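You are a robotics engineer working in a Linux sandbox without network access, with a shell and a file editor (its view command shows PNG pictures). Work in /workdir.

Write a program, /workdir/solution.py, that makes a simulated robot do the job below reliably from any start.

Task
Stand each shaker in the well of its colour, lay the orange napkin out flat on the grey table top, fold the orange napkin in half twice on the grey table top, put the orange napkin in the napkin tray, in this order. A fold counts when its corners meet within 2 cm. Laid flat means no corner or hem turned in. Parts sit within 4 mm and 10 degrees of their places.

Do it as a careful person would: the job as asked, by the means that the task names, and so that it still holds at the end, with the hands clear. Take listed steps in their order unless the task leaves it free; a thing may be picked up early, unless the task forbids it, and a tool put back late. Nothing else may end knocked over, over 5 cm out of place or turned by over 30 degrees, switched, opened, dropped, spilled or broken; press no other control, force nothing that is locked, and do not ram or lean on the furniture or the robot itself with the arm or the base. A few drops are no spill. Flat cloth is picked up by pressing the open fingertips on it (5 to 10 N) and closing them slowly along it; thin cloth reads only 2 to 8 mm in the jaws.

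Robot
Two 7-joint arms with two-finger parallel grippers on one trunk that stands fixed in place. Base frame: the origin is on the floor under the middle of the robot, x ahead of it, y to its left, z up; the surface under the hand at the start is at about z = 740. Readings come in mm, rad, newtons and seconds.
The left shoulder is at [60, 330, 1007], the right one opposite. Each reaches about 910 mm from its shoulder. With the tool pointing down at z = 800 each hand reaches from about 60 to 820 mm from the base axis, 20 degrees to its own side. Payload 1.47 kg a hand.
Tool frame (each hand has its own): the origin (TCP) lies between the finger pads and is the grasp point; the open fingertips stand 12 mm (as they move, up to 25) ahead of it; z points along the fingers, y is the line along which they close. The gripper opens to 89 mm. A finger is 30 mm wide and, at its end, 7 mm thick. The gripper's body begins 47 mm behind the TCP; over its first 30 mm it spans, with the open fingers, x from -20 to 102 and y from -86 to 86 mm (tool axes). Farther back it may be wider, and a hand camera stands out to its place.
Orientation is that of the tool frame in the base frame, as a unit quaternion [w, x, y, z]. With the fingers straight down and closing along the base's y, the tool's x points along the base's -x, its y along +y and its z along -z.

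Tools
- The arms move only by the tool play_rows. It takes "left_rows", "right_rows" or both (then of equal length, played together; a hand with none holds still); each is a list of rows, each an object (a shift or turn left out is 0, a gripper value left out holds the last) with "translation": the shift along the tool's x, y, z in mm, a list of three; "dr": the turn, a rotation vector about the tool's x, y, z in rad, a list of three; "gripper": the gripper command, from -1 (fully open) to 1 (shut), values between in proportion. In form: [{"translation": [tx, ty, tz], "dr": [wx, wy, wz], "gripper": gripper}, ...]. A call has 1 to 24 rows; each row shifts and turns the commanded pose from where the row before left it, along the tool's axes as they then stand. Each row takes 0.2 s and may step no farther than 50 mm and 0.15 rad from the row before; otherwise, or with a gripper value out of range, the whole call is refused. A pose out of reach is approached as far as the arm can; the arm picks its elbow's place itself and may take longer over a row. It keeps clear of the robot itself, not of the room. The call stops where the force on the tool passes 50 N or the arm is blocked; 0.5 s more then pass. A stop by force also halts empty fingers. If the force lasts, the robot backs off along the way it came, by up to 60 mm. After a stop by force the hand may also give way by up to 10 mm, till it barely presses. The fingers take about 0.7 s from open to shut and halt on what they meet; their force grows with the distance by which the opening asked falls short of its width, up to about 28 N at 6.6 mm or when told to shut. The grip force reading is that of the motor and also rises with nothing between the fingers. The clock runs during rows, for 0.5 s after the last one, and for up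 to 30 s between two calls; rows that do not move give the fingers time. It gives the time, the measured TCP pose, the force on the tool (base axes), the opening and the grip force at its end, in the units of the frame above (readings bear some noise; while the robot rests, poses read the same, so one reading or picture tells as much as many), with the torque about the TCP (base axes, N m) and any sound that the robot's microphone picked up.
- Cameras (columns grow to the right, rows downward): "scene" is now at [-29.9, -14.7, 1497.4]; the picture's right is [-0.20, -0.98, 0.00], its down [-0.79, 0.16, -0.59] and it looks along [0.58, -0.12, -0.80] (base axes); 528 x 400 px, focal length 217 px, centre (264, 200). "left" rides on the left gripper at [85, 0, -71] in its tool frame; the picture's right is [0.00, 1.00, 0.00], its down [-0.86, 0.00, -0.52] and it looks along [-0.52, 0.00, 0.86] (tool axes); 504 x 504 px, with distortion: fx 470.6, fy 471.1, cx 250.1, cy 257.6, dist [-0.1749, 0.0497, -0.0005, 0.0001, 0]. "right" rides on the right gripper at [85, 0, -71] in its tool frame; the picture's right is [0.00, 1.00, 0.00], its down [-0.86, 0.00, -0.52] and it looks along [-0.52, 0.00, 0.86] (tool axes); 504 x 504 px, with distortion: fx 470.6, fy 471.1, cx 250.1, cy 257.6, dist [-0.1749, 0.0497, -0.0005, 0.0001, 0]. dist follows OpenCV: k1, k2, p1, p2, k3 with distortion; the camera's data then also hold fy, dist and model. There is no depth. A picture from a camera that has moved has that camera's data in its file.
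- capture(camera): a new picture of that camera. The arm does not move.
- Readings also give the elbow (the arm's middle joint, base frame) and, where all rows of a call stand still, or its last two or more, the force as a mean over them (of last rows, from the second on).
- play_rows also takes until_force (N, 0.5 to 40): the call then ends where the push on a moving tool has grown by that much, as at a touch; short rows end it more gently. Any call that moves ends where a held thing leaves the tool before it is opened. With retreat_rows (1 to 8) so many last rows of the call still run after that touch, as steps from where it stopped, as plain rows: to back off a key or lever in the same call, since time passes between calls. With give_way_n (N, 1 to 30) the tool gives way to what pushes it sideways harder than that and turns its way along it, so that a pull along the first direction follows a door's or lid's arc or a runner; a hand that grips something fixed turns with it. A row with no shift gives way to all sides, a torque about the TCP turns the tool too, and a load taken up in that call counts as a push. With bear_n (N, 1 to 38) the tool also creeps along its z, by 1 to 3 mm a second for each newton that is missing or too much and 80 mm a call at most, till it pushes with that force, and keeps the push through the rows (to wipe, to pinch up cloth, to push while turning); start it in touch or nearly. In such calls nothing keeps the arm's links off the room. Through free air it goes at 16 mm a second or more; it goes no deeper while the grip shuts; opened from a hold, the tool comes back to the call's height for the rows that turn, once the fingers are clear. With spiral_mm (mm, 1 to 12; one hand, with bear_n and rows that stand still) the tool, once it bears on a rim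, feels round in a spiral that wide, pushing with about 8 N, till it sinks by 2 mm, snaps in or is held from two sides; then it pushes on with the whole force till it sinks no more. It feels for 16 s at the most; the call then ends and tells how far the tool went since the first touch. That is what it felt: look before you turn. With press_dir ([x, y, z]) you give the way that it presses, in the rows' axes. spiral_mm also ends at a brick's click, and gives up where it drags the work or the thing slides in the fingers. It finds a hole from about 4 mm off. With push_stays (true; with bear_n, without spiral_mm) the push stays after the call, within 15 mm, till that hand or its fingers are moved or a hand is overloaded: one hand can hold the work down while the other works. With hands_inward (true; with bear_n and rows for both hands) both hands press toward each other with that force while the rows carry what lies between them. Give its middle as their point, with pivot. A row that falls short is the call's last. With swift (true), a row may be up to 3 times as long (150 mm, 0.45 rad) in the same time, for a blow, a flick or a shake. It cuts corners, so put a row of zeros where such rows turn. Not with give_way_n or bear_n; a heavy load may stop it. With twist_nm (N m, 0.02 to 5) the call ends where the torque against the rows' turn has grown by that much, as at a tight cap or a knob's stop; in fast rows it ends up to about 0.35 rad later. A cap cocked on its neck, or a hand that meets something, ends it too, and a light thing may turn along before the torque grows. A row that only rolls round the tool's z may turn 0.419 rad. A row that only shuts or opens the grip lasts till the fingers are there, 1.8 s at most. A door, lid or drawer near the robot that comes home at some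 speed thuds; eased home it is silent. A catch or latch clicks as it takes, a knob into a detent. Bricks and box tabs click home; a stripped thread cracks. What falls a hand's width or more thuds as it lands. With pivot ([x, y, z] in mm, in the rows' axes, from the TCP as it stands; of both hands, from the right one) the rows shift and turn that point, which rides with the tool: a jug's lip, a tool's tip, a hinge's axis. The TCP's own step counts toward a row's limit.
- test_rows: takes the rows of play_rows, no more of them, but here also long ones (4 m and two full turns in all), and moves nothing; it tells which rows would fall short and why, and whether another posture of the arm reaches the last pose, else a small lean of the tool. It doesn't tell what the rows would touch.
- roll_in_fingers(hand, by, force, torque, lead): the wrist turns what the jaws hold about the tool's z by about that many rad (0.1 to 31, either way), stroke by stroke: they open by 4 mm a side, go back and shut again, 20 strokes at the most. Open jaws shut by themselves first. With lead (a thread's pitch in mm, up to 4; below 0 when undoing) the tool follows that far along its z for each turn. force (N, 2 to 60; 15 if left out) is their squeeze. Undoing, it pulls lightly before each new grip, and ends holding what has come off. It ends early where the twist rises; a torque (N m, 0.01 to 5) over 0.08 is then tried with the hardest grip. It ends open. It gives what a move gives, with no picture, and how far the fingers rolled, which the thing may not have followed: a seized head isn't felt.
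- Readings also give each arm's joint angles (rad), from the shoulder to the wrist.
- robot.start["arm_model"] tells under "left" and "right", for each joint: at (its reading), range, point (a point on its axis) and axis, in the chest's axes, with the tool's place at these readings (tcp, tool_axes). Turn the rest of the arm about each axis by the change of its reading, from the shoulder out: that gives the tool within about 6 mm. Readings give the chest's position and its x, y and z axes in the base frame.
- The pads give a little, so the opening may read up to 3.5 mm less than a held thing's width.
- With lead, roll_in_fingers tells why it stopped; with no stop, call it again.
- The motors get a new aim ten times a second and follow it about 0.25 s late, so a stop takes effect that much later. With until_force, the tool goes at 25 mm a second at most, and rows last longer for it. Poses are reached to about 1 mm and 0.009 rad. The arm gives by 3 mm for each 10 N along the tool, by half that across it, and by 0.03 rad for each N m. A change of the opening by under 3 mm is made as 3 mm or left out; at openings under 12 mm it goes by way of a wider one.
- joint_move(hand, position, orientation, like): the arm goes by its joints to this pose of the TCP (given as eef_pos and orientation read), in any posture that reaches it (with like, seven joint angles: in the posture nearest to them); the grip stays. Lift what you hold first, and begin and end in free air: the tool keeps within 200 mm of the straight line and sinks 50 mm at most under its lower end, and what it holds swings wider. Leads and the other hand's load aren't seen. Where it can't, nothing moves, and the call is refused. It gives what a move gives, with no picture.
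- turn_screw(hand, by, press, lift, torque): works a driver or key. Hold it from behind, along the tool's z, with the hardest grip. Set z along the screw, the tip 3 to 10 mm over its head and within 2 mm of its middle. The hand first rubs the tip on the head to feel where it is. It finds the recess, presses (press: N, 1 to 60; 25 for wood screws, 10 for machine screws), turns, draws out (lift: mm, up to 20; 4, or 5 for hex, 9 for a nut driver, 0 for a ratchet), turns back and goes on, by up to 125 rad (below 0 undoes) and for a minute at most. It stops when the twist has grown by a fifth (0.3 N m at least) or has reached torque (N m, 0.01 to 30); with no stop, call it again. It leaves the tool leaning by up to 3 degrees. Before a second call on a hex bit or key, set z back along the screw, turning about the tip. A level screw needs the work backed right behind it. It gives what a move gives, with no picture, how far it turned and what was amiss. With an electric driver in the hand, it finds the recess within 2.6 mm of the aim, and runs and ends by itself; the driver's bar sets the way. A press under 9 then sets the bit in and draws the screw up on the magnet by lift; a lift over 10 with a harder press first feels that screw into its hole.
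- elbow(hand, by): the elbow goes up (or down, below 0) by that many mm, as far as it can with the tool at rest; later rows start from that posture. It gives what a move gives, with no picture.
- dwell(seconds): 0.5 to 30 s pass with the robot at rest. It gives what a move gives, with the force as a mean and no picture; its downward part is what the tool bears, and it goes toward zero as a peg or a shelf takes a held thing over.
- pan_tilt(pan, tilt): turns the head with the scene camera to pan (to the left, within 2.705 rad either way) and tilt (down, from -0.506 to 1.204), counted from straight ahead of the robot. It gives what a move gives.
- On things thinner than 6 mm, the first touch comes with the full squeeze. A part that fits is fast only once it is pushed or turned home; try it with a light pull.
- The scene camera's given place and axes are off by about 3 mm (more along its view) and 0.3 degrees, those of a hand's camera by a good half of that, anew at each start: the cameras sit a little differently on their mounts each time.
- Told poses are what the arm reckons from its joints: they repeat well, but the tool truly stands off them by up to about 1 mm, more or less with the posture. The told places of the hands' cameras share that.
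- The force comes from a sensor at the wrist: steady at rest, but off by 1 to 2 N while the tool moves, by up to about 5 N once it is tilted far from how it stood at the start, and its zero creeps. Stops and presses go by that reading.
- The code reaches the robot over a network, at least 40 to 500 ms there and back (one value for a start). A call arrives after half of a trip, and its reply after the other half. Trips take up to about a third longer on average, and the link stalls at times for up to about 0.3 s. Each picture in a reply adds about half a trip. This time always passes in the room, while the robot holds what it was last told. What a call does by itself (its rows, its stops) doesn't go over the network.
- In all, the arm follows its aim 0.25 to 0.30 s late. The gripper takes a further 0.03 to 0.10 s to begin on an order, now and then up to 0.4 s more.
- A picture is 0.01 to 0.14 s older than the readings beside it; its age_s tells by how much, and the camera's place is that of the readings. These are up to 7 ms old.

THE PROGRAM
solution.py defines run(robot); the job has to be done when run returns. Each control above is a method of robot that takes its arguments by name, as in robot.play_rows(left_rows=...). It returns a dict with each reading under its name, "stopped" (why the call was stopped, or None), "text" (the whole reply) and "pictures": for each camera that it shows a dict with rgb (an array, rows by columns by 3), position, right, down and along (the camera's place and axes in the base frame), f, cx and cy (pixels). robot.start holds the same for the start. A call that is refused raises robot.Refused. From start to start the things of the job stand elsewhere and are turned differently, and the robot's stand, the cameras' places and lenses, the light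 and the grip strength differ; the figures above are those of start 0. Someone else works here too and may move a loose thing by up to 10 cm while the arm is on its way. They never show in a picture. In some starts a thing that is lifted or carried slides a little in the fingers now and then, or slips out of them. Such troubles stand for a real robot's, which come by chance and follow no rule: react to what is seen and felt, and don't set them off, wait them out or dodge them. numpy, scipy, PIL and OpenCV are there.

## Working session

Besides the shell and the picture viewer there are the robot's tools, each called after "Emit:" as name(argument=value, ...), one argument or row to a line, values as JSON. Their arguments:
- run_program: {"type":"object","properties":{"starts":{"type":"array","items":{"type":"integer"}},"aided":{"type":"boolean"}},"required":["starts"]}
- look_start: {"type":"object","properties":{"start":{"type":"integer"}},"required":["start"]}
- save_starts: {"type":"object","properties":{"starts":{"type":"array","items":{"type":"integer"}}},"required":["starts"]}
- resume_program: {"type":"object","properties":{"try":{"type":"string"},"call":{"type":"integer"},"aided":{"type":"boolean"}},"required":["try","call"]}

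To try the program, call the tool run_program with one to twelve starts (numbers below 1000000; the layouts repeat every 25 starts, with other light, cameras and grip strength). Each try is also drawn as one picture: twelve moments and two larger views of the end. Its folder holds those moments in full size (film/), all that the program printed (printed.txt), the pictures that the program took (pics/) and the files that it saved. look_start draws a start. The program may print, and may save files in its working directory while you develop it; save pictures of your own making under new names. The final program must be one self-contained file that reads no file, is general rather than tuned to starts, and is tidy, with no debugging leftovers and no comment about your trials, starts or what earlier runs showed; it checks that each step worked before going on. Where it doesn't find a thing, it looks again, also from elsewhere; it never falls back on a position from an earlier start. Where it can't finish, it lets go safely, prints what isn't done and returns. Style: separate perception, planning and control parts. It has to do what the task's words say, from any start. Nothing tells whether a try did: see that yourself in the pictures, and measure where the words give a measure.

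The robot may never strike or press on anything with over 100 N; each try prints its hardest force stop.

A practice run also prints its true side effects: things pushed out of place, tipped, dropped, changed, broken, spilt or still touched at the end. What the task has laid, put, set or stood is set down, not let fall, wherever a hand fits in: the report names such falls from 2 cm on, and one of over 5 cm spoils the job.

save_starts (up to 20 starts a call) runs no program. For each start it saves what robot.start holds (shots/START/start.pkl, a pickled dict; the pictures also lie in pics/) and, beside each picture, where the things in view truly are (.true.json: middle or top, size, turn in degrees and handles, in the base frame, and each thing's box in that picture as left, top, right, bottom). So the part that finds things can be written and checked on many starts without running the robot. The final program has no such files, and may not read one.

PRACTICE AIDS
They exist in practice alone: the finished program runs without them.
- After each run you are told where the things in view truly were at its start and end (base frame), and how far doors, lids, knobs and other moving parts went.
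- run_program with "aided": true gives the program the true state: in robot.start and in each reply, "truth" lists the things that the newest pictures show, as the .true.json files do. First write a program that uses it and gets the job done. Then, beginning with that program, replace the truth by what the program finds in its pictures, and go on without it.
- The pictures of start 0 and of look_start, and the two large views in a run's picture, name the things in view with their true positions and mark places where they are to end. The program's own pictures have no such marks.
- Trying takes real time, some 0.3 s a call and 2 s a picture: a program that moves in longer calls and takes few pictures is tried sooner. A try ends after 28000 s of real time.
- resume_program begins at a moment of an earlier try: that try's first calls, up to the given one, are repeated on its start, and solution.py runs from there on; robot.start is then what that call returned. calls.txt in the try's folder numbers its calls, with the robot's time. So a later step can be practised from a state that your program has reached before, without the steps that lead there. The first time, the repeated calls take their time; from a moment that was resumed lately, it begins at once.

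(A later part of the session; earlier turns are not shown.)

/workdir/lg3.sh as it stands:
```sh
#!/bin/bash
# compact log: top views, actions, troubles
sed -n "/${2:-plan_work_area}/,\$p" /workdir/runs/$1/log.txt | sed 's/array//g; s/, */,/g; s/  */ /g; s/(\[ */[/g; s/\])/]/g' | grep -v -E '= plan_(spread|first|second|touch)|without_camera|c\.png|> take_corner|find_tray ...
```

Emit:
run_program(
  starts=[51,52,53,54,55,56,57,59,66,73],
  aided=true,
)

```text
start 51: the program ran to its end; ended at 568 s after 307 calls; force stops 0; side effects: none; picture: runs/078_start51/film.png
truly, at the start (base frame, mm): cruet stand middle [817.0, -14.0, 751.0], turned 105.0 degrees; paprika shaker middle [675.0, -194.0, 772.0], turned -58.0 degrees; garlic shaker middle [471.0, -95.0, 772.0], turned 173.0 degrees; parsley shaker middle [412.0, 44.0, 772.0], turned -62.0 degrees; pepper shaker middle [517.0, -167.0, 772.0], turned -38.0 degrees; sea salt shaker middle [566.0, -36.0, 772.0], turned -143.0 degrees; orange napkin middle [370.0, -376.0, 753.0], its own corners [[298.0, -302.0, 741.0], [289.0, -447.0, 743.0], [497.0, -477.0, 749.0], [439.0, -286.0, 741.0]], 47% lying open; grey table top top [580.0, 175.0, 740.0], turned 90.0 degrees; napkin tray top [598.0, -348.0, 745.0], turned -93.0 degrees; napkin tray middle [598.0, -348.0, 752.0], turned -93.0 degrees
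truly, at the end (base frame, mm): cruet stand middle [817.0, -13.0, 751.0], turned 105.0 degrees; paprika shaker middle [847.0, -122.0, 780.0], turned -55.0 degrees; garlic shaker middle [833.0, -68.0, 780.0], turned 162.0 degrees; parsley shaker middle [818.0, -14.0, 780.0], turned -86.0 degrees; pepper shaker middle [803.0, 40.0, 780.0], turned -41.0 degrees; sea salt shaker middle [789.0, 94.0, 780.0], turned -155.0 degrees; orange napkin middle [594.0, -342.0, 748.0], its own corners [[535.0, -274.0, 746.0], [538.0, -270.0, 748.0], [537.0, -274.0, 757.0], [532.0, -276.0, 746.0]], 26% lying open; grey table top top [580.0, 175.0, 740.0], turned 90.0 degrees; napkin tray top [598.0, -348.0, 745.0], turned -93.0 degrees; teal t-shirt middle [491.0, 310.0, 742.0], its own corners (two of the hem, then the upper outer ends) [[259.0, 144.0, 742.0], [259.0, 477.0, 742.0], [606.0, 563.0, 743.0], [606.0, 58.0, 743.0]], the middle of its top edge [694.0, 310.0, 742.0], 100% lying open; napkin tray middle [598.0, -348.0, 752.0], turned -93.0 degrees

start 52: the program ran to its end; ended at 592 s after 313 calls; force stops 0; side effects: none; picture: runs/078_start52/film.png
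truly, at the start (base frame, mm): cruet stand middle [673.0, -102.0, 751.0], turned -91.0 degrees; paprika shaker middle [475.0, 7.0, 772.0], turned -10.0 degrees; garlic shaker middle [466.0, -67.0, 772.0], turned 72.0 degrees; parsley shaker middle [473.0, -139.0, 772.0], turned -88.0 degrees; pepper shaker middle [772.0, -175.0, 772.0], turned 21.0 degrees; sea salt shaker middle [578.0, -206.0, 772.0], turned -91.0 degrees; orange napkin middle [344.0, -351.0, 756.0], its own corners [[287.0, -282.0, 742.0], [277.0, -430.0, 743.0], [402.0, -436.0, 741.0], [391.0, -257.0, 741.0]], 36% lying open; grey table top top [580.0, 175.0, 740.0], turned 90.0 degrees; napkin tray top [590.0, -370.0, 745.0], turned -90.0 degrees; napkin tray middle [590.0, -370.0, 752.0], turned -90.0 degrees; teal t-shirt middle [491.0, 310.0, 742.0], its own corners (two of the hem, then the upper outer ends) [[260.0, 143.0, 742.0], [260.0, 476.0, 742.0], [606.0, 562.0, 743.0], [606.0, 58.0, 743.0]], the middle of its top edge [694.0, 310.0, 742.0], 100% lying open
truly, at the end (base frame, mm): cruet stand middle [673.0, -102.0, 751.0], turned -91.0 degrees; paprika shaker middle [676.0, 10.0, 780.0], turned 10.0 degrees; garlic shaker middle [675.0, -47.0, 780.0], turned 94.0 degrees; parsley shaker middle [673.0, -102.0, 780.0], turned -43.0 degrees; pepper shaker middle [671.0, -158.0, 780.0], turned 74.0 degrees; sea salt shaker middle [671.0, -214.0, 780.0], turned -44.0 degrees; orange napkin middle [580.0, -372.0, 748.0], its own corners [[510.0, -315.0, 746.0], [512.0, -313.0, 747.0], [509.0, -325.0, 754.0], [510.0, -316.0, 746.0]], 27% lying open; grey table top top [580.0, 175.0, 740.0], turned 90.0 degrees; napkin tray top [590.0, -370.0, 745.0], turned -90.0 degrees; teal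 t-shirt middle [491.0, 310.0, 742.0], its own corners (two of the hem, then the upper outer ends) [[260.0, 143.0, 742.0], [260.0, 476.0, 742.0], [606.0, 562.0, 743.0], [606.0, 58.0, 743.0]], the middle of its top edge [694.0, 310.0, 742.0], 100% lying open; napkin tray middle [590.0, -370.0, 752.0], turned -90.0 degrees

start 53: the program ran to its end; ended at 532 s after 312 calls; force stops 0; side effects: none; picture: runs/078_start53/film.png
truly, at the start (base frame, mm): cruet stand middle [685.0, -105.0, 751.0], turned -90.0 degrees; paprika shaker middle [570.0, -20.0, 772.0], turned -158.0 degrees; garlic shaker middle [865.0, -96.0, 772.0], turned -122.0 degrees; parsley shaker middle [605.0, -84.0, 772.0], turned -32.0 degrees; pepper shaker middle [469.0, -112.0, 772.0], turned 122.0 degrees; sea salt shaker middle [502.0, -191.0, 772.0], turned -37.0 degrees; orange napkin middle [359.0, -329.0, 754.0], its own corners [[270.0, -247.0, 741.0], [290.0, -402.0, 743.0], [429.0, -437.0, 741.0], [431.0, -249.0, 741.0]], 40% lying open; grey table top top [580.0, 175.0, 740.0], turned 90.0 degrees; napkin tray top [605.0, -369.0, 745.0], turned -93.0 degrees; napkin tray middle [605.0, -369.0, 752.0], turned -93.0 degrees; teal t-shirt middle [491.0, 310.0, 742.0], its own corners (two of the hem, then the upper outer ends) [[260.0, 143.0, 742.0], [260.0, 476.0, 742.0], [606.0, 562.0, 743.0], [606.0, 58.0, 743.0]], the middle of its top edge [694.0, 310.0, 742.0], 100% lying open; thumb nut middle [595.0, -715.0, 748.0], turned 90.0 degrees
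truly, at the end (base frame, mm): cruet stand middle [685.0, -105.0, 751.0], turned -90.0 degrees; paprika shaker middle [684.0, 8.0, 780.0], turned -161.0 degrees; garlic shaker middle [685.0, -49.0, 780.0], turned -54.0 degrees; parsley shaker middle [685.0, -105.0, 780.0], turned 14.0 degrees; pepper shaker middle [685.0, -161.0, 780.0], turned 160.0 degrees; sea salt shaker middle [685.0, -216.0, 780.0], turned 16.0 degrees; orange napkin middle [599.0, -368.0, 748.0], its own corners [[536.0, -300.0, 747.0], [539.0, -301.0, 748.0], [539.0, -310.0, 756.0], [536.0, -303.0, 746.0]], 27% lying open; grey table top top [580.0, 175.0, 740.0], turned 90.0 degrees; napkin tray top [605.0, -369.0, 745.0], turned -93.0 degrees; teal t-shirt middle [491.0, 310.0, 742.0], its own corners (two of the hem, then the upper outer ends) [[260.0, 143.0, 742.0], [260.0, 476.0, 742.0], [606.0, 562.0, 743.0], [606.0, 58.0, 743.0]], the middle of its top edge [694.0, 310.0, 742.0], 100% lying open; napkin tray middle [605.0, -369.0, 752.0], turned -93.0 degrees

start 54: the program ran to its end; ended at 1100 s after 629 calls; force stops 0; side effects: table napkin is still touched; picture: runs/078_start54/film.png
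truly, at the start (base frame, mm): cruet stand middle [767.0, -34.0, 751.0], turned -141.0 degrees; paprika shaker middle [447.0, -149.0, 772.0], turned 134.0 degrees; garlic shaker middle [537.0, 18.0, 772.0], turned 117.0 degrees; parsley shaker middle [599.0, 3.0, 772.0], turned -92.0 degrees; pepper shaker middle [730.0, -186.0, 772.0], turned -109.0 degrees; sea salt shaker middle [504.0, -79.0, 772.0], turned 24.0 degrees; orange napkin middle [334.0, -374.0, 755.0], its own corners [[297.0, -309.0, 741.0], [282.0, -446.0, 742.0], [393.0, -457.0, 741.0], [381.0, -258.0, 741.0]], 37% lying open; grey table top top [580.0, 175.0, 740.0], turned 90.0 degrees; napkin tray top [590.0, -370.0, 745.0], turned -90.0 degrees; napkin tray middle [590.0, -370.0, 752.0], turned -90.0 degrees; teal t-shirt middle [491.0, 310.0, 742.0], its own corners (two of the hem, then the upper outer ends) [[260.0, 143.0, 742.0], [260.0, 476.0, 742.0], [606.0, 562.0, 743.0], [606.0, 58.0, 743.0]], the middle of its top edge [694.0, 310.0, 742.0], 100% lying open
truly, at the end (base frame, mm): cruet stand middle [767.0, -34.0, 751.0], turned -141.0 degrees; paprika shaker middle [855.0, 36.0, 780.0], turned 154.0 degrees; garlic shaker middle [812.0, 1.0, 780.0], turned 123.0 degrees; parsley shaker middle [768.0, -34.0, 780.0], turned -101.0 degrees; pepper shaker middle [724.0, -69.0, 780.0], turned -101.0 degrees; sea salt shaker middle [679.0, -104.0, 780.0], turned 14.0 degrees; orange napkin middle [395.0, -103.0, 743.0], its own corners [[513.0, -249.0, 741.0], [516.0, -9.0, 740.0], [308.0, 32.0, 756.0], [294.0, -187.0, 744.0]], 87% lying open; grey table top top [580.0, 175.0, 740.0], turned 90.0 degrees; napkin tray top [590.0, -370.0, 745.0], turned -90.0 degrees; teal t-shirt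 middle [491.0, 310.0, 742.0], its own corners (two of the hem, then the upper outer ends) [[260.0, 143.0, 742.0], [260.0, 476.0, 742.0], [606.0, 562.0, 743.0], [606.0, 58.0, 743.0]], the middle of its top edge [694.0, 310.0, 742.0], 100% lying open; napkin tray middle [590.0, -370.0, 752.0], turned -90.0 degrees

start 55: the program ran to its end; ended at 1104 s after 579 calls; force stops 0; side effects: none; picture: runs/078_start55/film.png
truly, at the start (base frame, mm): cruet stand middle [729.0, -102.0, 751.0], turned -72.0 degrees; paprika shaker middle [466.0, 26.0, 772.0], turned 47.0 degrees; garlic shaker middle [541.0, -43.0, 772.0], turned -102.0 degrees; parsley shaker middle [533.0, 45.0, 772.0], turned -88.0 degrees; pepper shaker middle [444.0, -219.0, 772.0], turned 9.0 degrees; sea salt shaker middle [607.0, -13.0, 772.0], turned -79.0 degrees; orange napkin middle [377.0, -344.0, 755.0], its own corners [[311.0, -257.0, 741.0], [293.0, -422.0, 743.0], [419.0, -439.0, 745.0], [465.0, -257.0, 743.0]], 40% lying open; grey table top top [580.0, 175.0, 740.0], turned 90.0 degrees; napkin tray top [590.0, -370.0, 745.0], turned -90.0 degrees; napkin tray middle [590.0, -370.0, 752.0], turned -90.0 degrees
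truly, at the end (base frame, mm): cruet stand middle [729.0, -102.0, 751.0], turned -72.0 degrees; paprika shaker middle [695.0, 4.0, 780.0], turned 46.0 degrees; garlic shaker middle [712.0, -49.0, 780.0], turned -114.0 degrees; parsley shaker middle [730.0, -103.0, 780.0], turned -109.0 degrees; pepper shaker middle [746.0, -155.0, 780.0], turned -53.0 degrees; sea salt shaker middle [764.0, -209.0, 780.0], turned -98.0 degrees; orange napkin middle [397.0, -95.0, 741.0], its own corners [[267.0, 52.0, 741.0], [252.0, -216.0, 746.0], [522.0, -245.0, 741.0], [538.0, 26.0, 741.0]], 99% lying open; grey table top top [580.0, 175.0, 740.0], turned 90.0 degrees; napkin tray top [590.0, -370.0, 745.0], turned -90.0 degrees; napkin tray middle [590.0, -370.0, 752.0], turned -90.0 degrees; teal t-shirt middle [491.0, 310.0, 742.0], its own corners (two of the hem, then the upper outer ends) [[259.0, 144.0, 742.0], [259.0, 477.0, 742.0], [606.0, 563.0, 743.0], [606.0, 58.0, 743.0]], the middle of its top edge [694.0, 310.0, 742.0], 100% lying open

start 56: the program ran to its end; ended at 1102 s after 556 calls; force stops 0; side effects: table napkin is still touched; picture: runs/078_start56/film.png
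truly, at the start (base frame, mm): cruet stand middle [757.0, 0.0, 751.0], turned -81.0 degrees; paprika shaker middle [654.0, -14.0, 772.0], turned 57.0 degrees; garlic shaker middle [537.0, -115.0, 772.0], turned -55.0 degrees; parsley shaker middle [447.0, 65.0, 772.0], turned -18.0 degrees; pepper shaker middle [499.0, -54.0, 772.0], turned -5.0 degrees; sea salt shaker middle [532.0, 37.0, 772.0], turned -165.0 degrees; orange napkin middle [372.0, -375.0, 754.0], its own corners [[322.0, -294.0, 741.0], [294.0, -443.0, 743.0], [432.0, -479.0, 741.0], [455.0, -282.0, 741.0]], 43% lying open; grey table top top [580.0, 175.0, 740.0], turned 90.0 degrees; napkin tray top [590.0, -370.0, 745.0], turned -90.0 degrees; folded teal t-shirt middle [425.0, 690.0, 771.0], turned -89.0 degrees; folded teal t-shirt middle [435.0, 695.0, 750.0], turned -91.0 degrees; teal t-shirt middle [491.0, 310.0, 742.0], its own corners (two of the hem, then the upper outer ends) [[259.0, 144.0, 742.0], [259.0, 477.0, 742.0], [606.0, 563.0, 743.0], [606.0, 58.0, 743.0]], the middle of its top edge [694.0, 310.0, 742.0], 100% lying open; napkin tray middle [590.0, -370.0, 752.0], turned -90.0 degrees
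truly, at the end (base frame, mm): cruet stand middle [757.0, 0.0, 751.0], turned -81.0 degrees; paprika shaker middle [741.0, 110.0, 780.0], turned 29.0 degrees; garlic shaker middle [750.0, 56.0, 780.0], turned -73.0 degrees; parsley shaker middle [758.0, 1.0, 780.0], turned -10.0 degrees; pepper shaker middle [767.0, -55.0, 780.0], turned 34.0 degrees; sea salt shaker middle [775.0, -110.0, 780.0], turned 164.0 degrees; orange napkin middle [382.0, -97.0, 742.0], its own corners [[248.0, 47.0, 741.0], [254.0, -222.0, 741.0], [508.0, -226.0, 761.0], [517.0, 28.0, 741.0]], 96% lying open; grey table top top [580.0, 175.0, 740.0], turned 90.0 degrees; napkin tray top [590.0, -370.0, 745.0], turned -90.0 degrees; napkin tray middle [590.0, -370.0, 752.0], turned -90.0 degrees; teal t-shirt middle [491.0, 310.0, 742.0], its own corners (two of the hem, then the upper outer ends) [[259.0, 144.0, 742.0], [259.0, 477.0, 742.0], [606.0, 563.0, 743.0], [606.0, 58.0, 743.0]], the middle of its top edge [694.0, 310.0, 742.0], 100% lying open

start 57: the program ran to its end; ended at 1101 s after 654 calls; force stops 0; side effects: table napkin is still touched; picture: runs/078_start57/film.png
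truly, at the start (base frame, mm): cruet stand middle [785.0, -49.0, 751.0], turned -111.0 degrees; paprika shaker middle [618.0, -140.0, 772.0], turned 135.0 degrees; garlic shaker middle [466.0, 61.0, 772.0], turned 63.0 degrees; parsley shaker middle [444.0, -216.0, 772.0], turned -76.0 degrees; pepper shaker middle [556.0, -6.0, 772.0], turned 98.0 degrees; sea salt shaker middle [458.0, -113.0, 772.0], turned 107.0 degrees; orange napkin middle [341.0, -363.0, 755.0], its own corners [[277.0, -290.0, 741.0], [285.0, -437.0, 742.0], [418.0, -443.0, 741.0], [396.0, -261.0, 741.0]], 38% lying open; grey table top top [580.0, 175.0, 740.0], turned 90.0 degrees; napkin tray top [613.0, -339.0, 745.0], turned -93.0 degrees; napkin tray middle [613.0, -339.0, 752.0], turned -93.0 degrees
truly, at the end (base frame, mm): cruet stand middle [785.0, -49.0, 751.0], turned -111.0 degrees; paprika shaker middle [825.0, 56.0, 780.0], turned 163.0 degrees; garlic shaker middle [805.0, 3.0, 780.0], turned 73.0 degrees; parsley shaker middle [785.0, -49.0, 780.0], turned -41.0 degrees; pepper shaker middle [765.0, -102.0, 780.0], turned 113.0 degrees; sea salt shaker middle [746.0, -154.0, 780.0], turned 123.0 degrees; orange napkin middle [372.0, -77.0, 742.0], its own corners [[234.0, -216.0, 740.0], [239.0, 55.0, 741.0], [511.0, 63.0, 741.0], [500.0, -207.0, 745.0]], 95% lying open; grey table top top [580.0, 175.0, 740.0], turned 90.0 degrees; napkin tray top [614.0, -343.0, 745.0], turned -92.0 degrees; napkin tray middle [614.0, -343.0, 752.0], turned -92.0 degrees; teal t-shirt middle [491.0, 311.0, 742.0], its own corners (two of the hem, then the upper outer ends) [[260.0, 143.0, 742.0], [259.0, 477.0, 742.0], [606.0, 563.0, 742.0], [603.0, 60.0, 742.0]], the middle of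 its top edge [694.0, 310.0, 742.0], 100% lying open

start 59: the program ran to its end; ended at 1103 s after 529 calls; force stops 0; side effects: none; picture: runs/078_start59/film.png
truly, at the start (base frame, mm): cruet stand middle [649.0, -193.0, 751.0], turned -6.0 degrees; paprika shaker middle [706.0, -105.0, 772.0], turned -100.0 degrees; garlic shaker middle [508.0, -56.0, 772.0], turned 15.0 degrees; parsley shaker middle [557.0, 16.0, 772.0], turned -12.0 degrees; pepper shaker middle [802.0, -61.0, 772.0], turned 115.0 degrees; sea salt shaker middle [625.0, 29.0, 772.0], turned 90.0 degrees; orange napkin middle [382.0, -374.0, 754.0], its own corners [[335.0, -281.0, 741.0], [318.0, -434.0, 744.0], [413.0, -469.0, 741.0], [411.0, -260.0, 741.0]], 37% lying open; grey table top top [580.0, 175.0, 740.0], turned 90.0 degrees; napkin tray top [630.0, -361.0, 745.0], turned -88.0 degrees; napkin tray middle [630.0, -361.0, 752.0], turned -88.0 degrees; teal t-shirt middle [491.0, 310.0, 742.0], its own corners (two of the hem, then the upper outer ends) [[259.0, 144.0, 742.0], [259.0, 477.0, 742.0], [606.0, 563.0, 743.0], [606.0, 58.0, 743.0]], the middle of its top edge [694.0, 310.0, 742.0], 100% lying open
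truly, at the end (base frame, mm): cruet stand middle [779.0, -170.0, 751.0], turned -7.0 degrees; paprika shaker middle [667.0, -157.0, 780.0], turned -111.0 degrees; garlic shaker middle [724.0, -163.0, 780.0], turned -1.0 degrees; parsley shaker middle [780.0, -171.0, 780.0], turned -35.0 degrees; pepper shaker middle [835.0, -177.0, 780.0], turned 97.0 degrees; sea salt shaker middle [891.0, -183.0, 780.0], turned 68.0 degrees; orange napkin middle [616.0, -367.0, 748.0], its own corners [[542.0, -310.0, 748.0], [546.0, -309.0, 748.0], [548.0, -313.0, 755.0], [541.0, -318.0, 747.0]], 27% lying open; grey table top top [580.0, 175.0, 740.0], turned 90.0 degrees; napkin tray top [630.0, -361.0, 745.0], turned -88.0 degrees; napkin tray middle [630.0, -361.0, 752.0], turned -88.0 degrees; teal t-shirt middle [491.0, 310.0, 742.0], its own corners (two of the hem, then the upper outer ends) [[259.0, 144.0, 742.0], [259.0, 477.0, 742.0], [606.0, 563.0, 743.0], [606.0, 58.0, 743.0]], the middle of its top edge [694.0, 310.0, 742.0], 100% lying open

start 66: the program ran to its end; ended at 493 s after 287 calls; force stops 0; side effects: none; picture: runs/078_start66/film.png
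truly, at the start (base frame, mm): cruet stand middle [687.0, -75.0, 751.0], turned -90.0 degrees; paprika shaker middle [482.0, 6.0, 772.0], turned 89.0 degrees; garlic shaker middle [479.0, -67.0, 772.0], turned -61.0 degrees; parsley shaker middle [851.0, -49.0, 772.0], turned 121.0 degrees; pepper shaker middle [609.0, -199.0, 772.0], turned 66.0 degrees; sea salt shaker middle [552.0, -107.0, 772.0], turned 142.0 degrees; orange napkin middle [328.0, -333.0, 756.0], its own corners [[268.0, -252.0, 741.0], [253.0, -412.0, 743.0], [388.0, -419.0, 741.0], [376.0, -207.0, 741.0]], 41% lying open; grey table top top [580.0, 175.0, 740.0], turned 90.0 degrees; napkin tray top [590.0, -370.0, 745.0], turned -90.0 degrees; napkin tray middle [590.0, -370.0, 752.0], turned -90.0 degrees; teal t-shirt middle [491.0, 310.0, 742.0], its own corners (two of the hem, then the upper outer ends) [[260.0, 143.0, 742.0], [260.0, 476.0, 742.0], [606.0, 562.0, 743.0], [606.0, 58.0, 743.0]], the middle of its top edge [694.0, 310.0, 742.0], 100% lying open; spacer sleeve middle [475.0, -715.0, 753.0], turned -90.0 degrees; spacer sleeve middle [425.0, -715.0, 753.0], turned -90.0 degrees
truly, at the end (base frame, mm): cruet stand middle [687.0, -75.0, 751.0], turned -90.0 degrees; paprika shaker middle [687.0, 37.0, 780.0], turned 60.0 degrees; garlic shaker middle [687.0, -18.0, 780.0], turned -77.0 degrees; parsley shaker middle [687.0, -75.0, 780.0], turned -176.0 degrees; pepper shaker middle [689.0, -130.0, 780.0], turned 121.0 degrees; sea salt shaker middle [688.0, -187.0, 780.0], turned -179.0 degrees; orange napkin middle [590.0, -367.0, 748.0], its own corners [[527.0, -299.0, 746.0], [529.0, -300.0, 748.0], [528.0, -307.0, 756.0], [527.0, -301.0, 746.0]], 26% lying open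; grey table top top [580.0, 175.0, 740.0], turned 90.0 degrees; napkin tray top [590.0, -370.0, 745.0], turned -90.0 degrees; teal t-shirt middle [491.0, 310.0, 742.0], its own corners (two of the hem, then the upper outer ends) [[260.0, 143.0, 742.0], [260.0, 476.0, 742.0], [606.0, 562.0, 743.0], [606.0, 58.0, 743.0]], the middle of its top edge [694.0, 310.0, 742.0], 100% lying open; napkin tray middle [590.0, -370.0, 752.0], turned -90.0 degrees

start 73: the program ran to its end; ended at 705 s after 420 calls; force stops 0; side effects: none; picture: runs/078_start73/film.png
truly, at the start (base frame, mm): cruet stand middle [867.0, 118.0, 751.0], turned -35.0 degrees; paprika shaker middle [687.0, 47.0, 772.0], turned -78.0 degrees; garlic shaker middle [617.0, -63.0, 772.0], turned -15.0 degrees; parsley shaker middle [661.0, 165.0, 772.0], turned 148.0 degrees; pepper shaker middle [554.0, 37.0, 772.0], turned 97.0 degrees; sea salt shaker middle [476.0, 172.0, 772.0], turned 56.0 degrees; orange napkin middle [458.0, -216.0, 755.0], its own corners [[406.0, -155.0, 741.0], [416.0, -294.0, 742.0], [513.0, -300.0, 741.0], [493.0, -86.0, 741.0]], 38% lying open; grey table top top [680.0, 325.0, 740.0], turned 90.0 degrees; napkin tray top [711.0, -220.0, 745.0], turned -92.0 degrees; napkin tray middle [711.0, -220.0, 752.0], turned -92.0 degrees
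truly, at the end (base frame, mm): cruet stand middle [865.0, 114.0, 751.0], turned -36.0 degrees; paprika shaker middle [774.0, 180.0, 780.0], turned -67.0 degrees; garlic shaker middle [820.0, 146.0, 780.0], turned 5.0 degrees; parsley shaker middle [865.0, 114.0, 780.0], turned 136.0 degrees; pepper shaker middle [910.0, 82.0, 780.0], turned 107.0 degrees; sea salt shaker middle [956.0, 49.0, 780.0], turned 40.0 degrees; orange napkin middle [712.0, -216.0, 748.0], its own corners [[651.0, -148.0, 747.0], [651.0, -149.0, 751.0], [651.0, -160.0, 758.0], [651.0, -147.0, 746.0]], 26% lying open; grey table top top [680.0, 325.0, 740.0], turned 90.0 degrees; napkin tray top [711.0, -220.0, 745.0], turned -92.0 degrees; spacer sleeve middle [525.0, -565.0, 753.0], turned -90.0 degrees; teal t-shirt middle [591.0, 460.0, 742.0], its own corners (two of the hem, then the upper outer ends) [[359.0, 294.0, 742.0], [359.0, 627.0, 742.0], [706.0, 713.0, 743.0], [706.0, 208.0, 743.0]], the middle of its top edge [794.0, 460.0, 742.0], 100% lying open
```

```bash
cd /workdir && ./lg3.sh 078_start54 plan_work_area 150 | grep -v TRUTH | cut -c1-140; grep -c UNEXP runs/078*/log.txt
```

```text
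 151.6 = plan_work_area Slab(centre=[394.,-84.],yaw=0.0,size=(273.0,273.0),top=740.0)
 151.6 = plan_stand_retreat None
 162.5 n0162.png area 0.357 len [116.8 177.7 175.9 228.2] gaps [31.1 13.2 33.9 23. ] dents [27.7 40. 27.4 29.4] rum 6574
 162.5 > hang_and_lay call 108 []
 228.1 n0228.png area 0.705 len [209.3 214. 253.9 290. ] gaps [24.4 10.8 42. 0.7] dents [11.6 19.8 26.7 1.7] rum 2153
 228.1 > hang_and_lay call 140 []
 247.5 Trying again: the napkin's corner cannot be taken where it now lies
 262.2 n0262.png area 0.701 len [225.8 208.9 246.3 285.6] gaps [28.5 21.1 34.3 10.8] dents [16.4 17.3 22.8 2.7] rum 2310
 262.2 > hang_and_lay call 163 []
 324.7 n0324.png area 0.972 len [260.9 276.3 278.7 266.2] gaps [15.4 4.5 18.6 12.2] dents [6.2 3.2 5.9 4.6] rum 6
 331.1 = corner_flaws ([18. ,4.9,18.4,13.1],[10.1,0. ,4.5,4.1])
 331.1 > touch_up call 199 ['stroke',corner=0,gap=18)]
 347.5 > touch_up call 207 ['stroke',corner=1,gap=30)]
 361.2 STOPPED stopped in row 2 (right hand): the held thing left the tool; the commanded pose is now the measured one
 361.2 > touch_up call 215 ['stroke',corner=2,gap=18)]
 374.7 > touch_up call 223 ['stroke',corner=3,gap=13)]
 398.4 n0398.png area 0.988 len [265.6 270.4 273.7 270.7] gaps [2.4 0.5 1.6 0.2] dents [2. 1.8 0.7 1.6] rum 0
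 405.1 = corner_flaws ([4.2,-1. ,1.9,-0.1],[6.9,1.1,0. ,1.7])
 410.8 n0410.png area 0.986 len [265.3 270.6 273.4 270.1] gaps [2.3 0.5 1.6 0.5] dents [2.4 1.9 0.7 1.5] rum 0
 414.8 n0414.png area 0.989 len [266.5 270.6 273.3 270.8] gaps [1.8 0.6 1.2 0.5] dents [2. 1.8 0.9 1.6] rum 0
 414.8 > make_fold call 247 []
 417.9 SWING left refused [ 364.3 400. 1125.3] [398.5 26.5 870. ] [-0.3,-1.0,-0.0,2.5,0.2,1.1,-0.4]
 459.5 n0459.png area 0.505 len [276.8 137.5 270.2 135.6] gaps [3.8 2.2 1.4 0.7] dents [1.7 1.7 2.1 2.1] rum 70
 462.3 n0462.png area 0.504 len [276.6 137.6 270. 134.9] gaps [4. 1.8 1.5 0.5] dents [2.3 2.3 2.4 2.4] rum 103
 466.2 n0466.png area 0.505 len [276.1 137.6 270.4 134.9] gaps [3.8 1.9 1.4 1.4] dents [2.3 2.3 2.3 2.2] rum 18
 466.2 > flip_over call 267 []
 480.9 Trying again: the fingers do not hold all layers of the napkin
 489.0 n0489.png area 0.466 len [255.2 130.5 266.1 136.5] gaps [ 0.5 1.3 18.3 3.4] dents [0.9 5.4 7.5 1.8] rum 727
 489.0 > hang_and_lay call 280 []
 552.6 n0552.png area 0.453 len [243.6 123.1 278.7 141.9] gaps [ 7.9 9.2 14.1 4.9] dents [7.9 8.5 7.9 2.8] rum 915
 552.6 > hang_and_lay call 312 []
 622.5 n0622.png area 0.439 len [266.3 100.3 280.7 143.4] gaps [6.4 2.8 7. 9.2] dents [5.8 5.3 5.3 3.7] rum 3661
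 622.5 > slide_napkin call 347 ['right']
 642.9 n0642.png area 0.490 len [274.8 131.5 268.2 138.9] gaps [7.9 6.6 6.7 3.2] dents [7. 3.1 2.8 1.5] rum 1714
 642.9 > hang_and_lay call 358 []
 711.2 n0711.png area 0.487 len [283. 135.1 270.7 130.7] gaps [ 5.3 12.2 12.9 9.3] dents [3.9 2.2 2. 2.2] rum 2740
 711.2 > slide_napkin call 391 ['right']
 730.8 n0730.png area 0.488 len [282.7 134.6 263.6 135.7] gaps [ 8.6 11.4 11.4 5.6] dents [5.9 2.4 1.4 1.2] rum 2236
 730.8 > slide_napkin call 402 ['right']
 748.4 n0748.png area 0.491 len [282.9 132.4 267.2 136.1] gaps [ 6. 11.2 10.8 5.5] dents [1.8 2.2 1.3 1.3] rum 2033
 748.4 > hang_and_lay call 413 []
 784.1 STOPPED stopped in row 9 (right hand): the held thing left the tool; the commanded pose is now the measured one
 784.1 Trying again: the napkin has slipped from the right hand
 814.2 n0814.png area 0.364 len [241. 133.8 183.1 134.5] gaps [23.9 3.6 18.6 16.5] dents [11.5 10.3 9.3 8.2] rum 4176
 814.2 > slide_napkin call 444 ['right']
 833.7 n0833.png area 0.376 len [252.8 133.8 184.1 138.5] gaps [25.9 7.1 13.5 17.1] dents [9.1 7.7 6.2 6.4] rum 4392
 833.7 > slide_napkin call 456 ['right']
 849.2 n0849.png area 0.376 len [252.6 134.8 184.1 138.2] gaps [25.7 7.9 13.6 17.2] dents [8.9 8.2 6. 6.1] rum 4458
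 849.2 > hang_and_lay call 467 []
 945.3 n0945.png area 0.490 len [201. 260.7 258.1 121.5] gaps [ 1.8 21.4 22.5 16.6] dents [16. 12.2 12.8 18.2] rum 5860
 945.3 > slide_napkin call 509 ['right']
 964.6 n0964.png area 0.620 len [221.9 287.3 246.1 127.2] gaps [18.4 18.9 22.6 7. ] dents [12.8 8.2 7.7 18.6] rum 5351
 964.6 > hang_and_lay call 520 []
1008.7 STOPPED stopped in row 3 (left hand): the held thing left the tool; the commanded pose is now the measured one
1011.0 Trying again: the napkin has slipped from the left hand
1037.3 n1037.png area 0.521 len [227. 244.9 191.1 260.3] gaps [ 0.5 58. 12.5 53.2] dents [12.4 26.2 8.7 25.1] rum 2417
1037.3 > slide_napkin call 559 ['right']
1055.5 n1055.png area 0.718 len [284.2 203.3 205.9 272.4] gaps [13.2 25.3 7.2 24.7] dents [ 7. 10. 2.8 14.4] rum 669
1055.5 > hang_and_lay call 570 []
1058.2 SWING left refused [ 364.8 399.8 1125.1] [241.6 -16.5 870. ] [-0.3,-1.0,-0.0,2.5,0.2,1.1,-0.4]
1099.5 TROUBLE ts,pace)
 ~~~~^^^^^^^^^^^^^^^^^^^^^^^
 File "solution.py",line 1776,in carry_cloth
 stopped = self.move({hand: [Step(*waypoint[hand] for waypoint in waypoints] for hand in waypoints[0]},pace)
 File "solution.py",line 1651,in move
 stopped = self._take(self.robot.play_rows(**batch,**options))["stopped"]
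 ~~~~~~~~~~^^^^^^^^^^^^^^^^^^^^^^^^^^^^^^^^^^^^^^^^^^
 File "solution.py",line 2550,in _take
 r = _take1(self,reply)
 File "solution.py",line 2541,in _take
 r = _take2(self,reply)
 File "solution.py",line 2491,in _take
 if reply.get('t',0) > self.t0 + CAP: raise Cap()
 ^^^^^^^^^^^
<run_path>.Cap

runs/078_start51/log.txt:0
runs/078_start52/log.txt:0
runs/078_start53/log.txt:0
runs/078_start54/log.txt:0
runs/078_start55/log.txt:0
runs/078_start56/log.txt:0
runs/078_start57/log.txt:0
runs/078_start59/log.txt:0
runs/078_start66/log.txt:0
runs/078_start73/log.txt:0
```

```bash
cd /workdir && ./lg3.sh 078_start55 plan_work_area 150 | grep -v TRUTH | cut -c1-140
```

```text
 188.8 = plan_work_area Slab(centre=[394.,-84.],yaw=0.0,size=(273.0,273.0),top=740.0)
 188.8 = plan_stand_retreat None
 198.8 n0198.png area 0.385 len [102.9 214.7 163.4 229.8] gaps [ 3.8 4.1 20.2 31.6] dents [48.2 20.4 24.1 22.7] rum 6272
 198.8 > hang_and_lay call 116 []
 279.6 n0279.png area 0.972 len [265.1 269.6 278.2 266.4] gaps [ 5.5 15.6 4.3 14.2] dents [2.3 3.9 2.3 1.4] rum 3
 286.9 = corner_flaws ([11.9,15.2,3.9,15.7],[18.8,0. ,0. ,8.3])
 286.9 > touch_up call 157 ['bend',corner=0,gap=11)]
 309.1 > touch_up call 165 ['stroke',corner=1,gap=15)]
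 323.1 > touch_up call 173 ['stroke',corner=3,gap=15)]
 350.2 n0350.png area 0.991 len [269.4 274.4 271.9 270.7] gaps [ 7. 1. 3. 13.5] dents [1.8 2.6 1.3 2.8] rum 0
 357.5 = corner_flaws ([7.5,2.4,2.9,10.9],[0.8,4.4,0. ,0.1])
 357.5 > touch_up call 192 ['stroke',corner=0,gap=7)]
 375.2 > touch_up call 200 ['stroke',corner=3,gap=10)]
 404.2 n0404.png area 1.002 len [270.7 272.3 275.4 272.1] gaps [ 0.5 0.8 2.8 14. ] dents [1.5 2.1 1.3 1.4] rum 0
 411.4 = corner_flaws ([0.1,1.4,2.8,11.5],[0.9,3.6,0. ,1.3])
 411.4 > touch_up call 219 ['unroll',corner=3,gap=11)]
 437.6 n0437.png area 1.000 len [272.4 272.5 273. 272.3] gaps [ 1.1 0.7 2.7 15.9] dents [1.7 2.1 1.4 2.2] rum 0
 445.6 = corner_flaws ([0.6,1.7,2.5,13.2],[0.9,3.5,0. ,0. ])
 445.6 > hang_and_lay call 236 []
 516.5 n0516.png area 0.991 len [274.1 261.8 274.1 276.3] gaps [ 3.2 1.2 1.9 15.7] dents [1.8 1.8 1.5 1.6] rum 358
 523.6 = corner_flaws ([3.4,0.9,2.3,12.7],[0.1,0. ,0.6,0. ])
 523.6 > touch_up call 274 ['stroke',corner=1,gap=30)]
 542.2 > touch_up call 282 ['stroke',corner=2,gap=30)]
 548.0 Trying again: the napkin has been moved
 575.4 n0575.png area 0.996 len [273.7 266.6 274.3 272.7] gaps [ 1.5 1.1 1.4 15.9] dents [2.1 3.3 1.3 1.7] rum 0
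 582.8 = corner_flaws ([1.5,-2.7,1.3,13.3],[0.7,0. ,0. ,0. ])
 582.8 > slide_napkin call 303 ['left']
 610.3 n0610.png area 1.004 len [272.3 269.4 274.6 274.7] gaps [ 0.7 0.5 1.7 15.1] dents [1.5 2.9 1.3 2. ] rum 0
 617.6 = corner_flaws ([0.9,-0.6,1.2,12.7],[0.2,2.9,0. ,2.2])
 617.6 > touch_up call 320 ['stroke',corner=3,gap=12)]
 645.0 n0645.png area 0.999 len [272.8 270. 272.5 272.8] gaps [ 1.2 0.5 1.9 13.8] dents [1.5 2.8 1.3 1.8] rum 0
 652.4 = corner_flaws ([1.1,-0.3,1.7,11.3],[0.4,3.1,0. ,1.4])
 652.4 > touch_up call 337 ['stroke',corner=3,gap=11)]
 678.9 n0678.png area 1.000 len [273.7 270.1 273. 272.3] gaps [ 1.2 0.7 2.1 14.2] dents [1.5 2.7 1.4 2.3] rum 0
 687.1 = corner_flaws ([1.4,-0.5,1.6,11.8],[0.6,3. ,0. ,2.6])
 687.1 > touch_up call 354 ['unroll',corner=3,gap=11)]
 714.7 n0714.png area 0.995 len [275. 270.1 269.9 272.5] gaps [ 1.9 0.6 2.1 16.6] dents [2.2 2.8 1.6 4.6] rum 9
 721.9 = corner_flaws ([2. ,-0.4,1.6,14.4],[0. ,2.7,0. ,1.2])
 721.9 > hang_and_lay call 371 []
 797.0 n0797.png area 0.936 len [271.8 237.3 276.2 275. ] gaps [ 7.9 1.7 2.6 15.5] dents [4.7 1.7 1.2 2.5] rum 519
 797.0 > hang_and_lay call 407 []
 868.3 n0868.png area 0.997 len [273.8 272.6 274.1 267.7] gaps [ 7. 0.5 2. 14.7] dents [1.8 1.8 1.3 1.6] rum 0
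 874.6 = corner_flaws ([3.7,1.3,1.7,13. ],[0. ,3. ,0. ,3.1])
 874.6 > touch_up call 443 ['stroke',corner=3,gap=12)]
 901.4 n0901.png area 0.996 len [272.8 273.1 274.8 267. ] gaps [ 7.5 0.2 2.1 13.2] dents [2.9 1.8 1. 1.7] rum 0
 908.9 = corner_flaws ([3.4,1.1,2.1,11.6],[0. ,3.5,0. ,2.4])
 908.9 > touch_up call 460 ['stroke',corner=3,gap=11)]
 938.7 n0938.png area 0.994 len [272.3 273.4 273.3 267.5] gaps [ 6.6 0.7 2.3 14.5] dents [2.2 1.6 1.5 2.5] rum 0
 946.1 = corner_flaws ([3.3,1.1,2.2,12.4],[0. ,3. ,0. ,2.3])
 946.1 > touch_up call 477 ['unroll',corner=3,gap=12)]
 973.9 n0973.png area 0.993 len [272.9 273. 272.3 268.5] gaps [ 7.1 0.6 2.3 16.1] dents [2.2 1.6 1.3 3.1] rum 0
 981.2 = corner_flaws ([3.8,1.2,2. ,13.9],[0. ,2.7,0. ,1.4])
 981.2 > hang_and_lay call 494 []
 986.2 SWING left refused [ 420.1 57.4 1090. ] [300.2 16.3 870. ] [-1.4,-1.2,1.0,1.7,1.1,2.1,1.3]
1067.4 n1067.png area 0.993 len [272.2 272.4 275.9 265.6] gaps [6.5 2.6 2.8 5.6] dents [1.6 1.7 1.3 2.1] rum 0
1073.7 = corner_flaws ([6.6,3.6,2.8,5.5],[3.9,3.4,0. ,0. ])
1073.7 > touch_up call 537 ['stroke',corner=0,gap=6)]
1096.2 n1096.png area 0.999 len [271.8 270.8 274.3 271.1] gaps [1.5 2.6 2.7 7.5] dents [3.3 1.8 1.5 2. ] rum 0
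1099.8 TROUBLE ^^^^^^^^^^^^^^^^^^^^^^^^^^^^^^^^^^^^^^^^^^^^^^^^^^^^^^^^^^^^^^^^^^^^^^^^^^^^^^^^^^
 for hand,(position,frame) in goals.items()})
 ^^^^^^^^^^^^^^^^^^^^^^^^^^^^^^^^^^^^^^^^^^^^^^
 File "solution.py",line 1651,in move
 stopped = self._take(self.robot.play_rows(**batch,**options))["stopped"]
 ~~~~~~~~~~^^^^^^^^^^^^^^^^^^^^^^^^^^^^^^^^^^^^^^^^^^
 File "solution.py",line 2550,in _take
 r = _take1(self,reply)
 File "solution.py",line 2541,in _take
 r = _take2(self,reply)
 File "solution.py",line 2491,in _take
 if reply.get('t',0) > self.t0 + CAP: raise Cap()
 ^^^^^^^^^^^
<run_path>.Cap
```

```bash
cd /workdir && ./lg3.sh 078_start56 plan_work_area 150 | grep -v TRUTH | sed '/TROUBLE/,$d' | sed -E 's/ dents \[[^]]*\]//' | cut -c1-120
```

```text
 186.8 = plan_work_area Slab(centre=[394.,-84.],yaw=0.0,size=(273.0,273.0),top=740.0)
 186.8 = plan_stand_retreat None
 196.7 n0196.png area 0.408 len [142.5 240.9 167.1 167.1] gaps [ 5.7 21.3 22.7 19.6] rum 5192
 196.7 > hang_and_lay call 113 []
 263.1 n0263.png area 0.785 len [242. 234. 254. 266.1] gaps [16.7 3.3 21.2 2. ] rum 1696
 263.1 > hang_and_lay call 144 []
 334.4 n0334.png area 0.969 len [270.1 275.3 267.6 264.2] gaps [14.5 5.6 12.3 7.3] rum 8
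 341.8 = corner_flaws ([15.6,4.8,13.5,17.1],[4.1,0.8,5.1,22.4])
 341.8 > touch_up call 181 ['stroke',corner=0,gap=15)]
 361.2 > touch_up call 189 ['stroke',corner=2,gap=13)]
 377.3 > touch_up call 197 ['stroke',corner=3,gap=17)]
 404.8 n0404.png area 0.991 len [268.1 273.3 271.4 269.7] gaps [1.8 4. 0.5 3.3] rum 0
 412.1 = corner_flaws ([2.9,3.3,0.4,-1.6],[4.7,0. ,0. ,4.4])
 418.5 n0418.png area 0.992 len [268.2 273. 271.6 270.1] gaps [2.3 3.8 0.8 2.7] rum 0
 423.0 n0423.png area 0.992 len [268.3 273.1 271.6 270.1] gaps [1.4 3.8 0.8 3.1] rum 0
 423.0 > make_fold call 221 []
 426.6 SWING left refused [ 364.7 399.9 1125.8] [399. 32.1 870. ] [-0.3,-1.0,-0.0,2.5,0.2,1.1,-0.4]
 475.6 n0475.png area 0.507 len [284.4 138.6 266.9 134.2] gaps [4.3 5.8 0.3 2. ] rum 128
 475.6 > hang_and_lay call 237 []
 538.5 STOPPED stopped in row 2 (right hand): the arm was blocked (arm near the robot's body); the commanded pose is now
 549.3 n0549.png area 0.488 len [264.8 145.6 266.5 130.9] gaps [14.5 6. 11.5 1.6] rum 937
 549.3 > hang_and_lay call 270 []
 622.0 n0622.png area 0.471 len [259.5 134. 281.4 129.8] gaps [18. 4.8 18.9 5. ] rum 498
 622.0 > slide_napkin call 304 ['right']
 644.6 n0644.png area 0.483 len [261.2 136.6 274.6 135.2] gaps [15.8 7.5 16.3 6.3] rum 361
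 644.6 > slide_napkin call 315 ['right']
 665.6 n0665.png area 0.525 len [265.3 144.4 283.2 144.2] gaps [ 8.1 5.2 15.1 14.8] rum 332
 665.6 > hang_and_lay call 326 []
 750.9 n0750.png area 0.947 len [264.8 272.9 272.8 255.6] gaps [12.3 11.6 10.7 2.4] rum 196
 758.2 = corner_flaws ([11.1,13.1,10.8,3.8],[0. ,5.1,2.1,4.9])
 758.2 > touch_up call 368 ['stroke',corner=0,gap=11)]
 776.3 > touch_up call 376 ['stroke',corner=1,gap=13)]
 791.3 > touch_up call 384 ['stroke',corner=2,gap=10)]
 808.0 > touch_up call 392 ['stroke',corner=3,gap=30)]
 828.5 STOPPED stopped in row 2 (left hand): the held thing left the tool; the commanded pose is now the measured one
 837.3 n0837.png area 0.983 len [270.8 267.5 271.2 268.3] gaps [3.1 0.6 1.6 1.7] rum 0
 844.7 = corner_flaws ([3.6,-0.8,1.8,-2.3],[2.3,1. ,0. ,0. ])
 851.2 n0851.png area 0.982 len [270.5 267.5 271.2 267.9] gaps [3. 0.9 2. 2.5] rum 0
 855.7 n0855.png area 0.982 len [271. 267.7 271. 268.1] gaps [2.8 0.4 1.9 2.3] rum 0
 855.7 > make_fold call 416 []
 859.3 SWING left refused [ 364.2 400.1 1124.4] [392. 47.3 870. ] [-0.3,-1.0,-0.0,2.5,0.2,1.1,-0.4]
 911.0 n0911.png area 0.508 len [277. 137. 272.2 135.6] gaps [2.3 1.5 0.3 0.6] rum 9
 914.3 n0914.png area 0.507 len [277.4 136.2 272.3 135.6] gaps [2.3 0.8 0.4 0.8] rum 18
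 918.9 n0918.png area 0.507 len [276.7 136.4 272.2 135.6] gaps [2.5 0.8 0.6 0.4] rum 4
 918.9 > flip_over call 436 []
 936.9 = corner_shift [3.4 5.6]
 950.2 n0950.png area 0.297 len [187.8 145.9 134.2 134.2] gaps [1. 9.9 0.4 3.4] rum 2705
 950.2 > draw_out call 451 []
 986.9 n0986.png area 0.471 len [180.9 126.9 351.3 237.8] gaps [ 6.5 33.3 32.9 49.8] rum 4471
 986.9 > hang_and_lay call 470 []
1067.5 n1067.png area 0.966 len [264.4 268.1 272.6 270.4] gaps [ 6.4 14.4 7.5 7.8] rum 96
1073.9 = corner_flaws ([7.6,16.9,15.5,7.9],[9.6,0. ,18.8,0.4])
1073.9 > touch_up call 510 ['stroke',corner=0,gap=7)]
1092.0 > touch_up call 518 ['stroke',corner=1,gap=16)]
```

```bash
cd /workdir && ./lg3.sh 078_start57 plan_work_area 150 | grep -v TRUTH | sed '/TROUBLE/,$d' | sed -E 's/ dents \[[^]]*\]//' | cut -c1-120
```

```text
 155.0 = plan_work_area Slab(centre=[378.,-60.],yaw=0.0,size=(273.0,273.0),top=740.0)
 155.0 = plan_stand_retreat None
 164.9 n0164.png area 0.356 len [125. 234.8 158.2 157.7] gaps [ 7.2 23.7 29.6 13.3] rum 6396
 164.9 > hang_and_lay call 113 []
 224.4 n0224.png area 0.676 len [223.3 238.9 177.3 270.8] gaps [15.5 29.6 5.2 2.7] rum 712
 224.4 > hang_and_lay call 144 []
 258.0 STOPPED stopped in row 4 (left hand): the held thing left the tool; the commanded pose is now the measured one
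 260.4 Trying again: the napkin has slipped from the left hand
 285.4 n0285.png area 0.318 len [267. 212.9 110.1 129. ] gaps [14.6 47.1 15. 8.8] rum 4137
 285.4 > slide_napkin call 178 ['right']
 301.4 n0301.png area 0.360 len [273.9 159.3 165.1 141.9] gaps [18. 28.8 2.5 18.7] rum 4310
 301.4 > slide_napkin call 189 ['left']
 326.0 n0326.png area 0.363 len [273.3 181.4 156.4 125.6] gaps [15.9 33.9 0.4 8. ] rum 4371
 326.0 > hang_and_lay call 203 []
 392.5 n0392.png area 0.446 len [239.4 166.8 172.9 187. ] gaps [ 7.5 12.5 11.2 7.6] rum 4584
 392.5 > slide_napkin call 241 ['right']
 413.1 n0413.png area 0.600 len [269.3 173.7 175.7 261.6] gaps [19.8 12.5 12.2 10.2] rum 2923
 413.1 > hang_and_lay call 253 []
 429.6 SWING right refused [ 364.7 -400.1 1125.4] [290.9 -38.4 870. ] [-0.3,-1.0,-0.0,2.5,0.2,1.1,-0.4]
 478.2 n0478.png area 0.819 len [228.4 275. 249.8 251.7] gaps [ 6.6 18.9 7.7 37.4] rum 617
 478.2 > hang_and_lay call 283 []
 517.0 STOPPED stopped in row 4 (left hand): the held thing left the tool; the commanded pose is now the measured one
 520.4 Trying again: the napkin has slipped from the left hand
 548.3 n0548.png area 0.446 len [293.7 210.1 171.6 166.6] gaps [20.6 49.4 6.9 24.4] rum 5706
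 548.3 > slide_napkin call 320 ['right']
 566.2 n0566.png area 0.453 len [286. 226.7 162.5 158.7] gaps [17.8 41.2 16.8 21.4] rum 5269
 566.2 > hang_and_lay call 331 []
 630.2 n0630.png area 0.615 len [277.6 217.4 240.7 135.6] gaps [12.8 15.3 5. 8.6] rum 4817
 630.2 > hang_and_lay call 366 []
 693.3 n0693.png area 0.952 len [271.1 263.1 268.2 270. ] gaps [17.6 11.1 17.6 5.1] rum 350
 699.7 = corner_flaws ([17.6,11.6,17.3,5.2],[1.7,0. ,2. ,0. ])
 699.7 > touch_up call 403 ['stroke',corner=0,gap=17)]
 715.9 > touch_up call 411 ['stroke',corner=1,gap=11)]
 728.1 > touch_up call 419 ['stroke',corner=2,gap=17)]
 745.7 n0745.png area 0.968 len [268.7 266.6 268.7 268.5] gaps [0.6 3.7 3.1 5.7] rum 10
 752.3 = corner_flaws ([1.5,2.6,7.5,5.9],[2.8,2. ,9.5,0. ])
 755.5 SWING right refused [ 374. -214.2 1090.2] [ 326.2 18. 1135.2] [-0.2,-0.5,0.4,2.1,0.2,1.5,1.7]
 758.0 n0758.png area 0.969 len [268.2 266.9 269.3 268.4] gaps [1.2 3.2 3. 5.1] rum 9
 761.9 n0761.png area 0.968 len [269. 266.7 268.6 268.2] gaps [0.6 4.2 4.1 5.7] rum 10
 761.9 > make_fold call 440 []
 766.1 SWING left refused [ 364.3 400.1 1125.3] [385.5 66. 870. ] [-0.3,-1.0,-0.0,2.5,0.2,1.1,-0.4]
 801.8 n0801.png area 0.494 len [270.6 137.1 274. 132.2] gaps [ 4.6 1.6 1.4 10.7] rum 327
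 804.5 n0804.png area 0.494 len [271.1 137.2 274.6 131.3] gaps [4.5 1.8 1.6 9.9] rum 395
 808.4 n0808.png area 0.492 len [269.4 137.1 274.3 131.5] gaps [ 4.1 1.6 2. 10.1] rum 243
 808.4 > flip_over call 460 []
 823.2 = corner_shift [-2.3 1.5]
 837.3 n0837.png area 0.300 len [187.3 146.7 143.9 129.8] gaps [ 2. 6.5 0.5 11.2] rum 4183
 837.3 > draw_out call 476 []
 874.9 n0874.png area 0.327 cut len [250.9 188. 161.5 142. ] gaps [ 1.8 52.6 5.2 27.5] rum 5124
 876.8 n0876.png area 0.322 len [249.4 195.7 154.2 142.9] gaps [ 2.5 56.1 4.3 26.6] rum 4702
 876.8 > hang_and_lay call 498 []
 936.9 n0936.png area 0.562 len [240.7 166.5 242.3 190.2] gaps [ 6.4 1.1 3.2 25.7] rum 7502
 936.9 > hang_and_lay call 530 []
 995.6 n0995.png area 0.950 len [266.7 263.3 269.7 269.2] gaps [ 8.8 4.2 17.8 11.8] rum 782
1002.0 = corner_flaws ([6.8,12.8,23. ,12.9],[0. ,20.9,0. ,0.9])
1002.0 > touch_up call 567 ['stroke',corner=0,gap=6)]
1018.3 > touch_up call 575 ['bend',corner=1,gap=12)]
1044.4 > touch_up call 583 ['stroke',corner=2,gap=23)]
1057.9 > touch_up call 591 ['stroke',corner=3,gap=12)]
1082.4 n1082.png area 0.968 len [267.3 266.9 269.2 269.2] gaps [2.4 5.9 4.6 0.3] rum 20
1088.6 = corner_flaws ([3.1,6.2,4.8,1. ],[0. ,2.4,0. ,0. ])
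1088.6 > touch_up call 610 ['stroke',corner=1,gap=6)]
```

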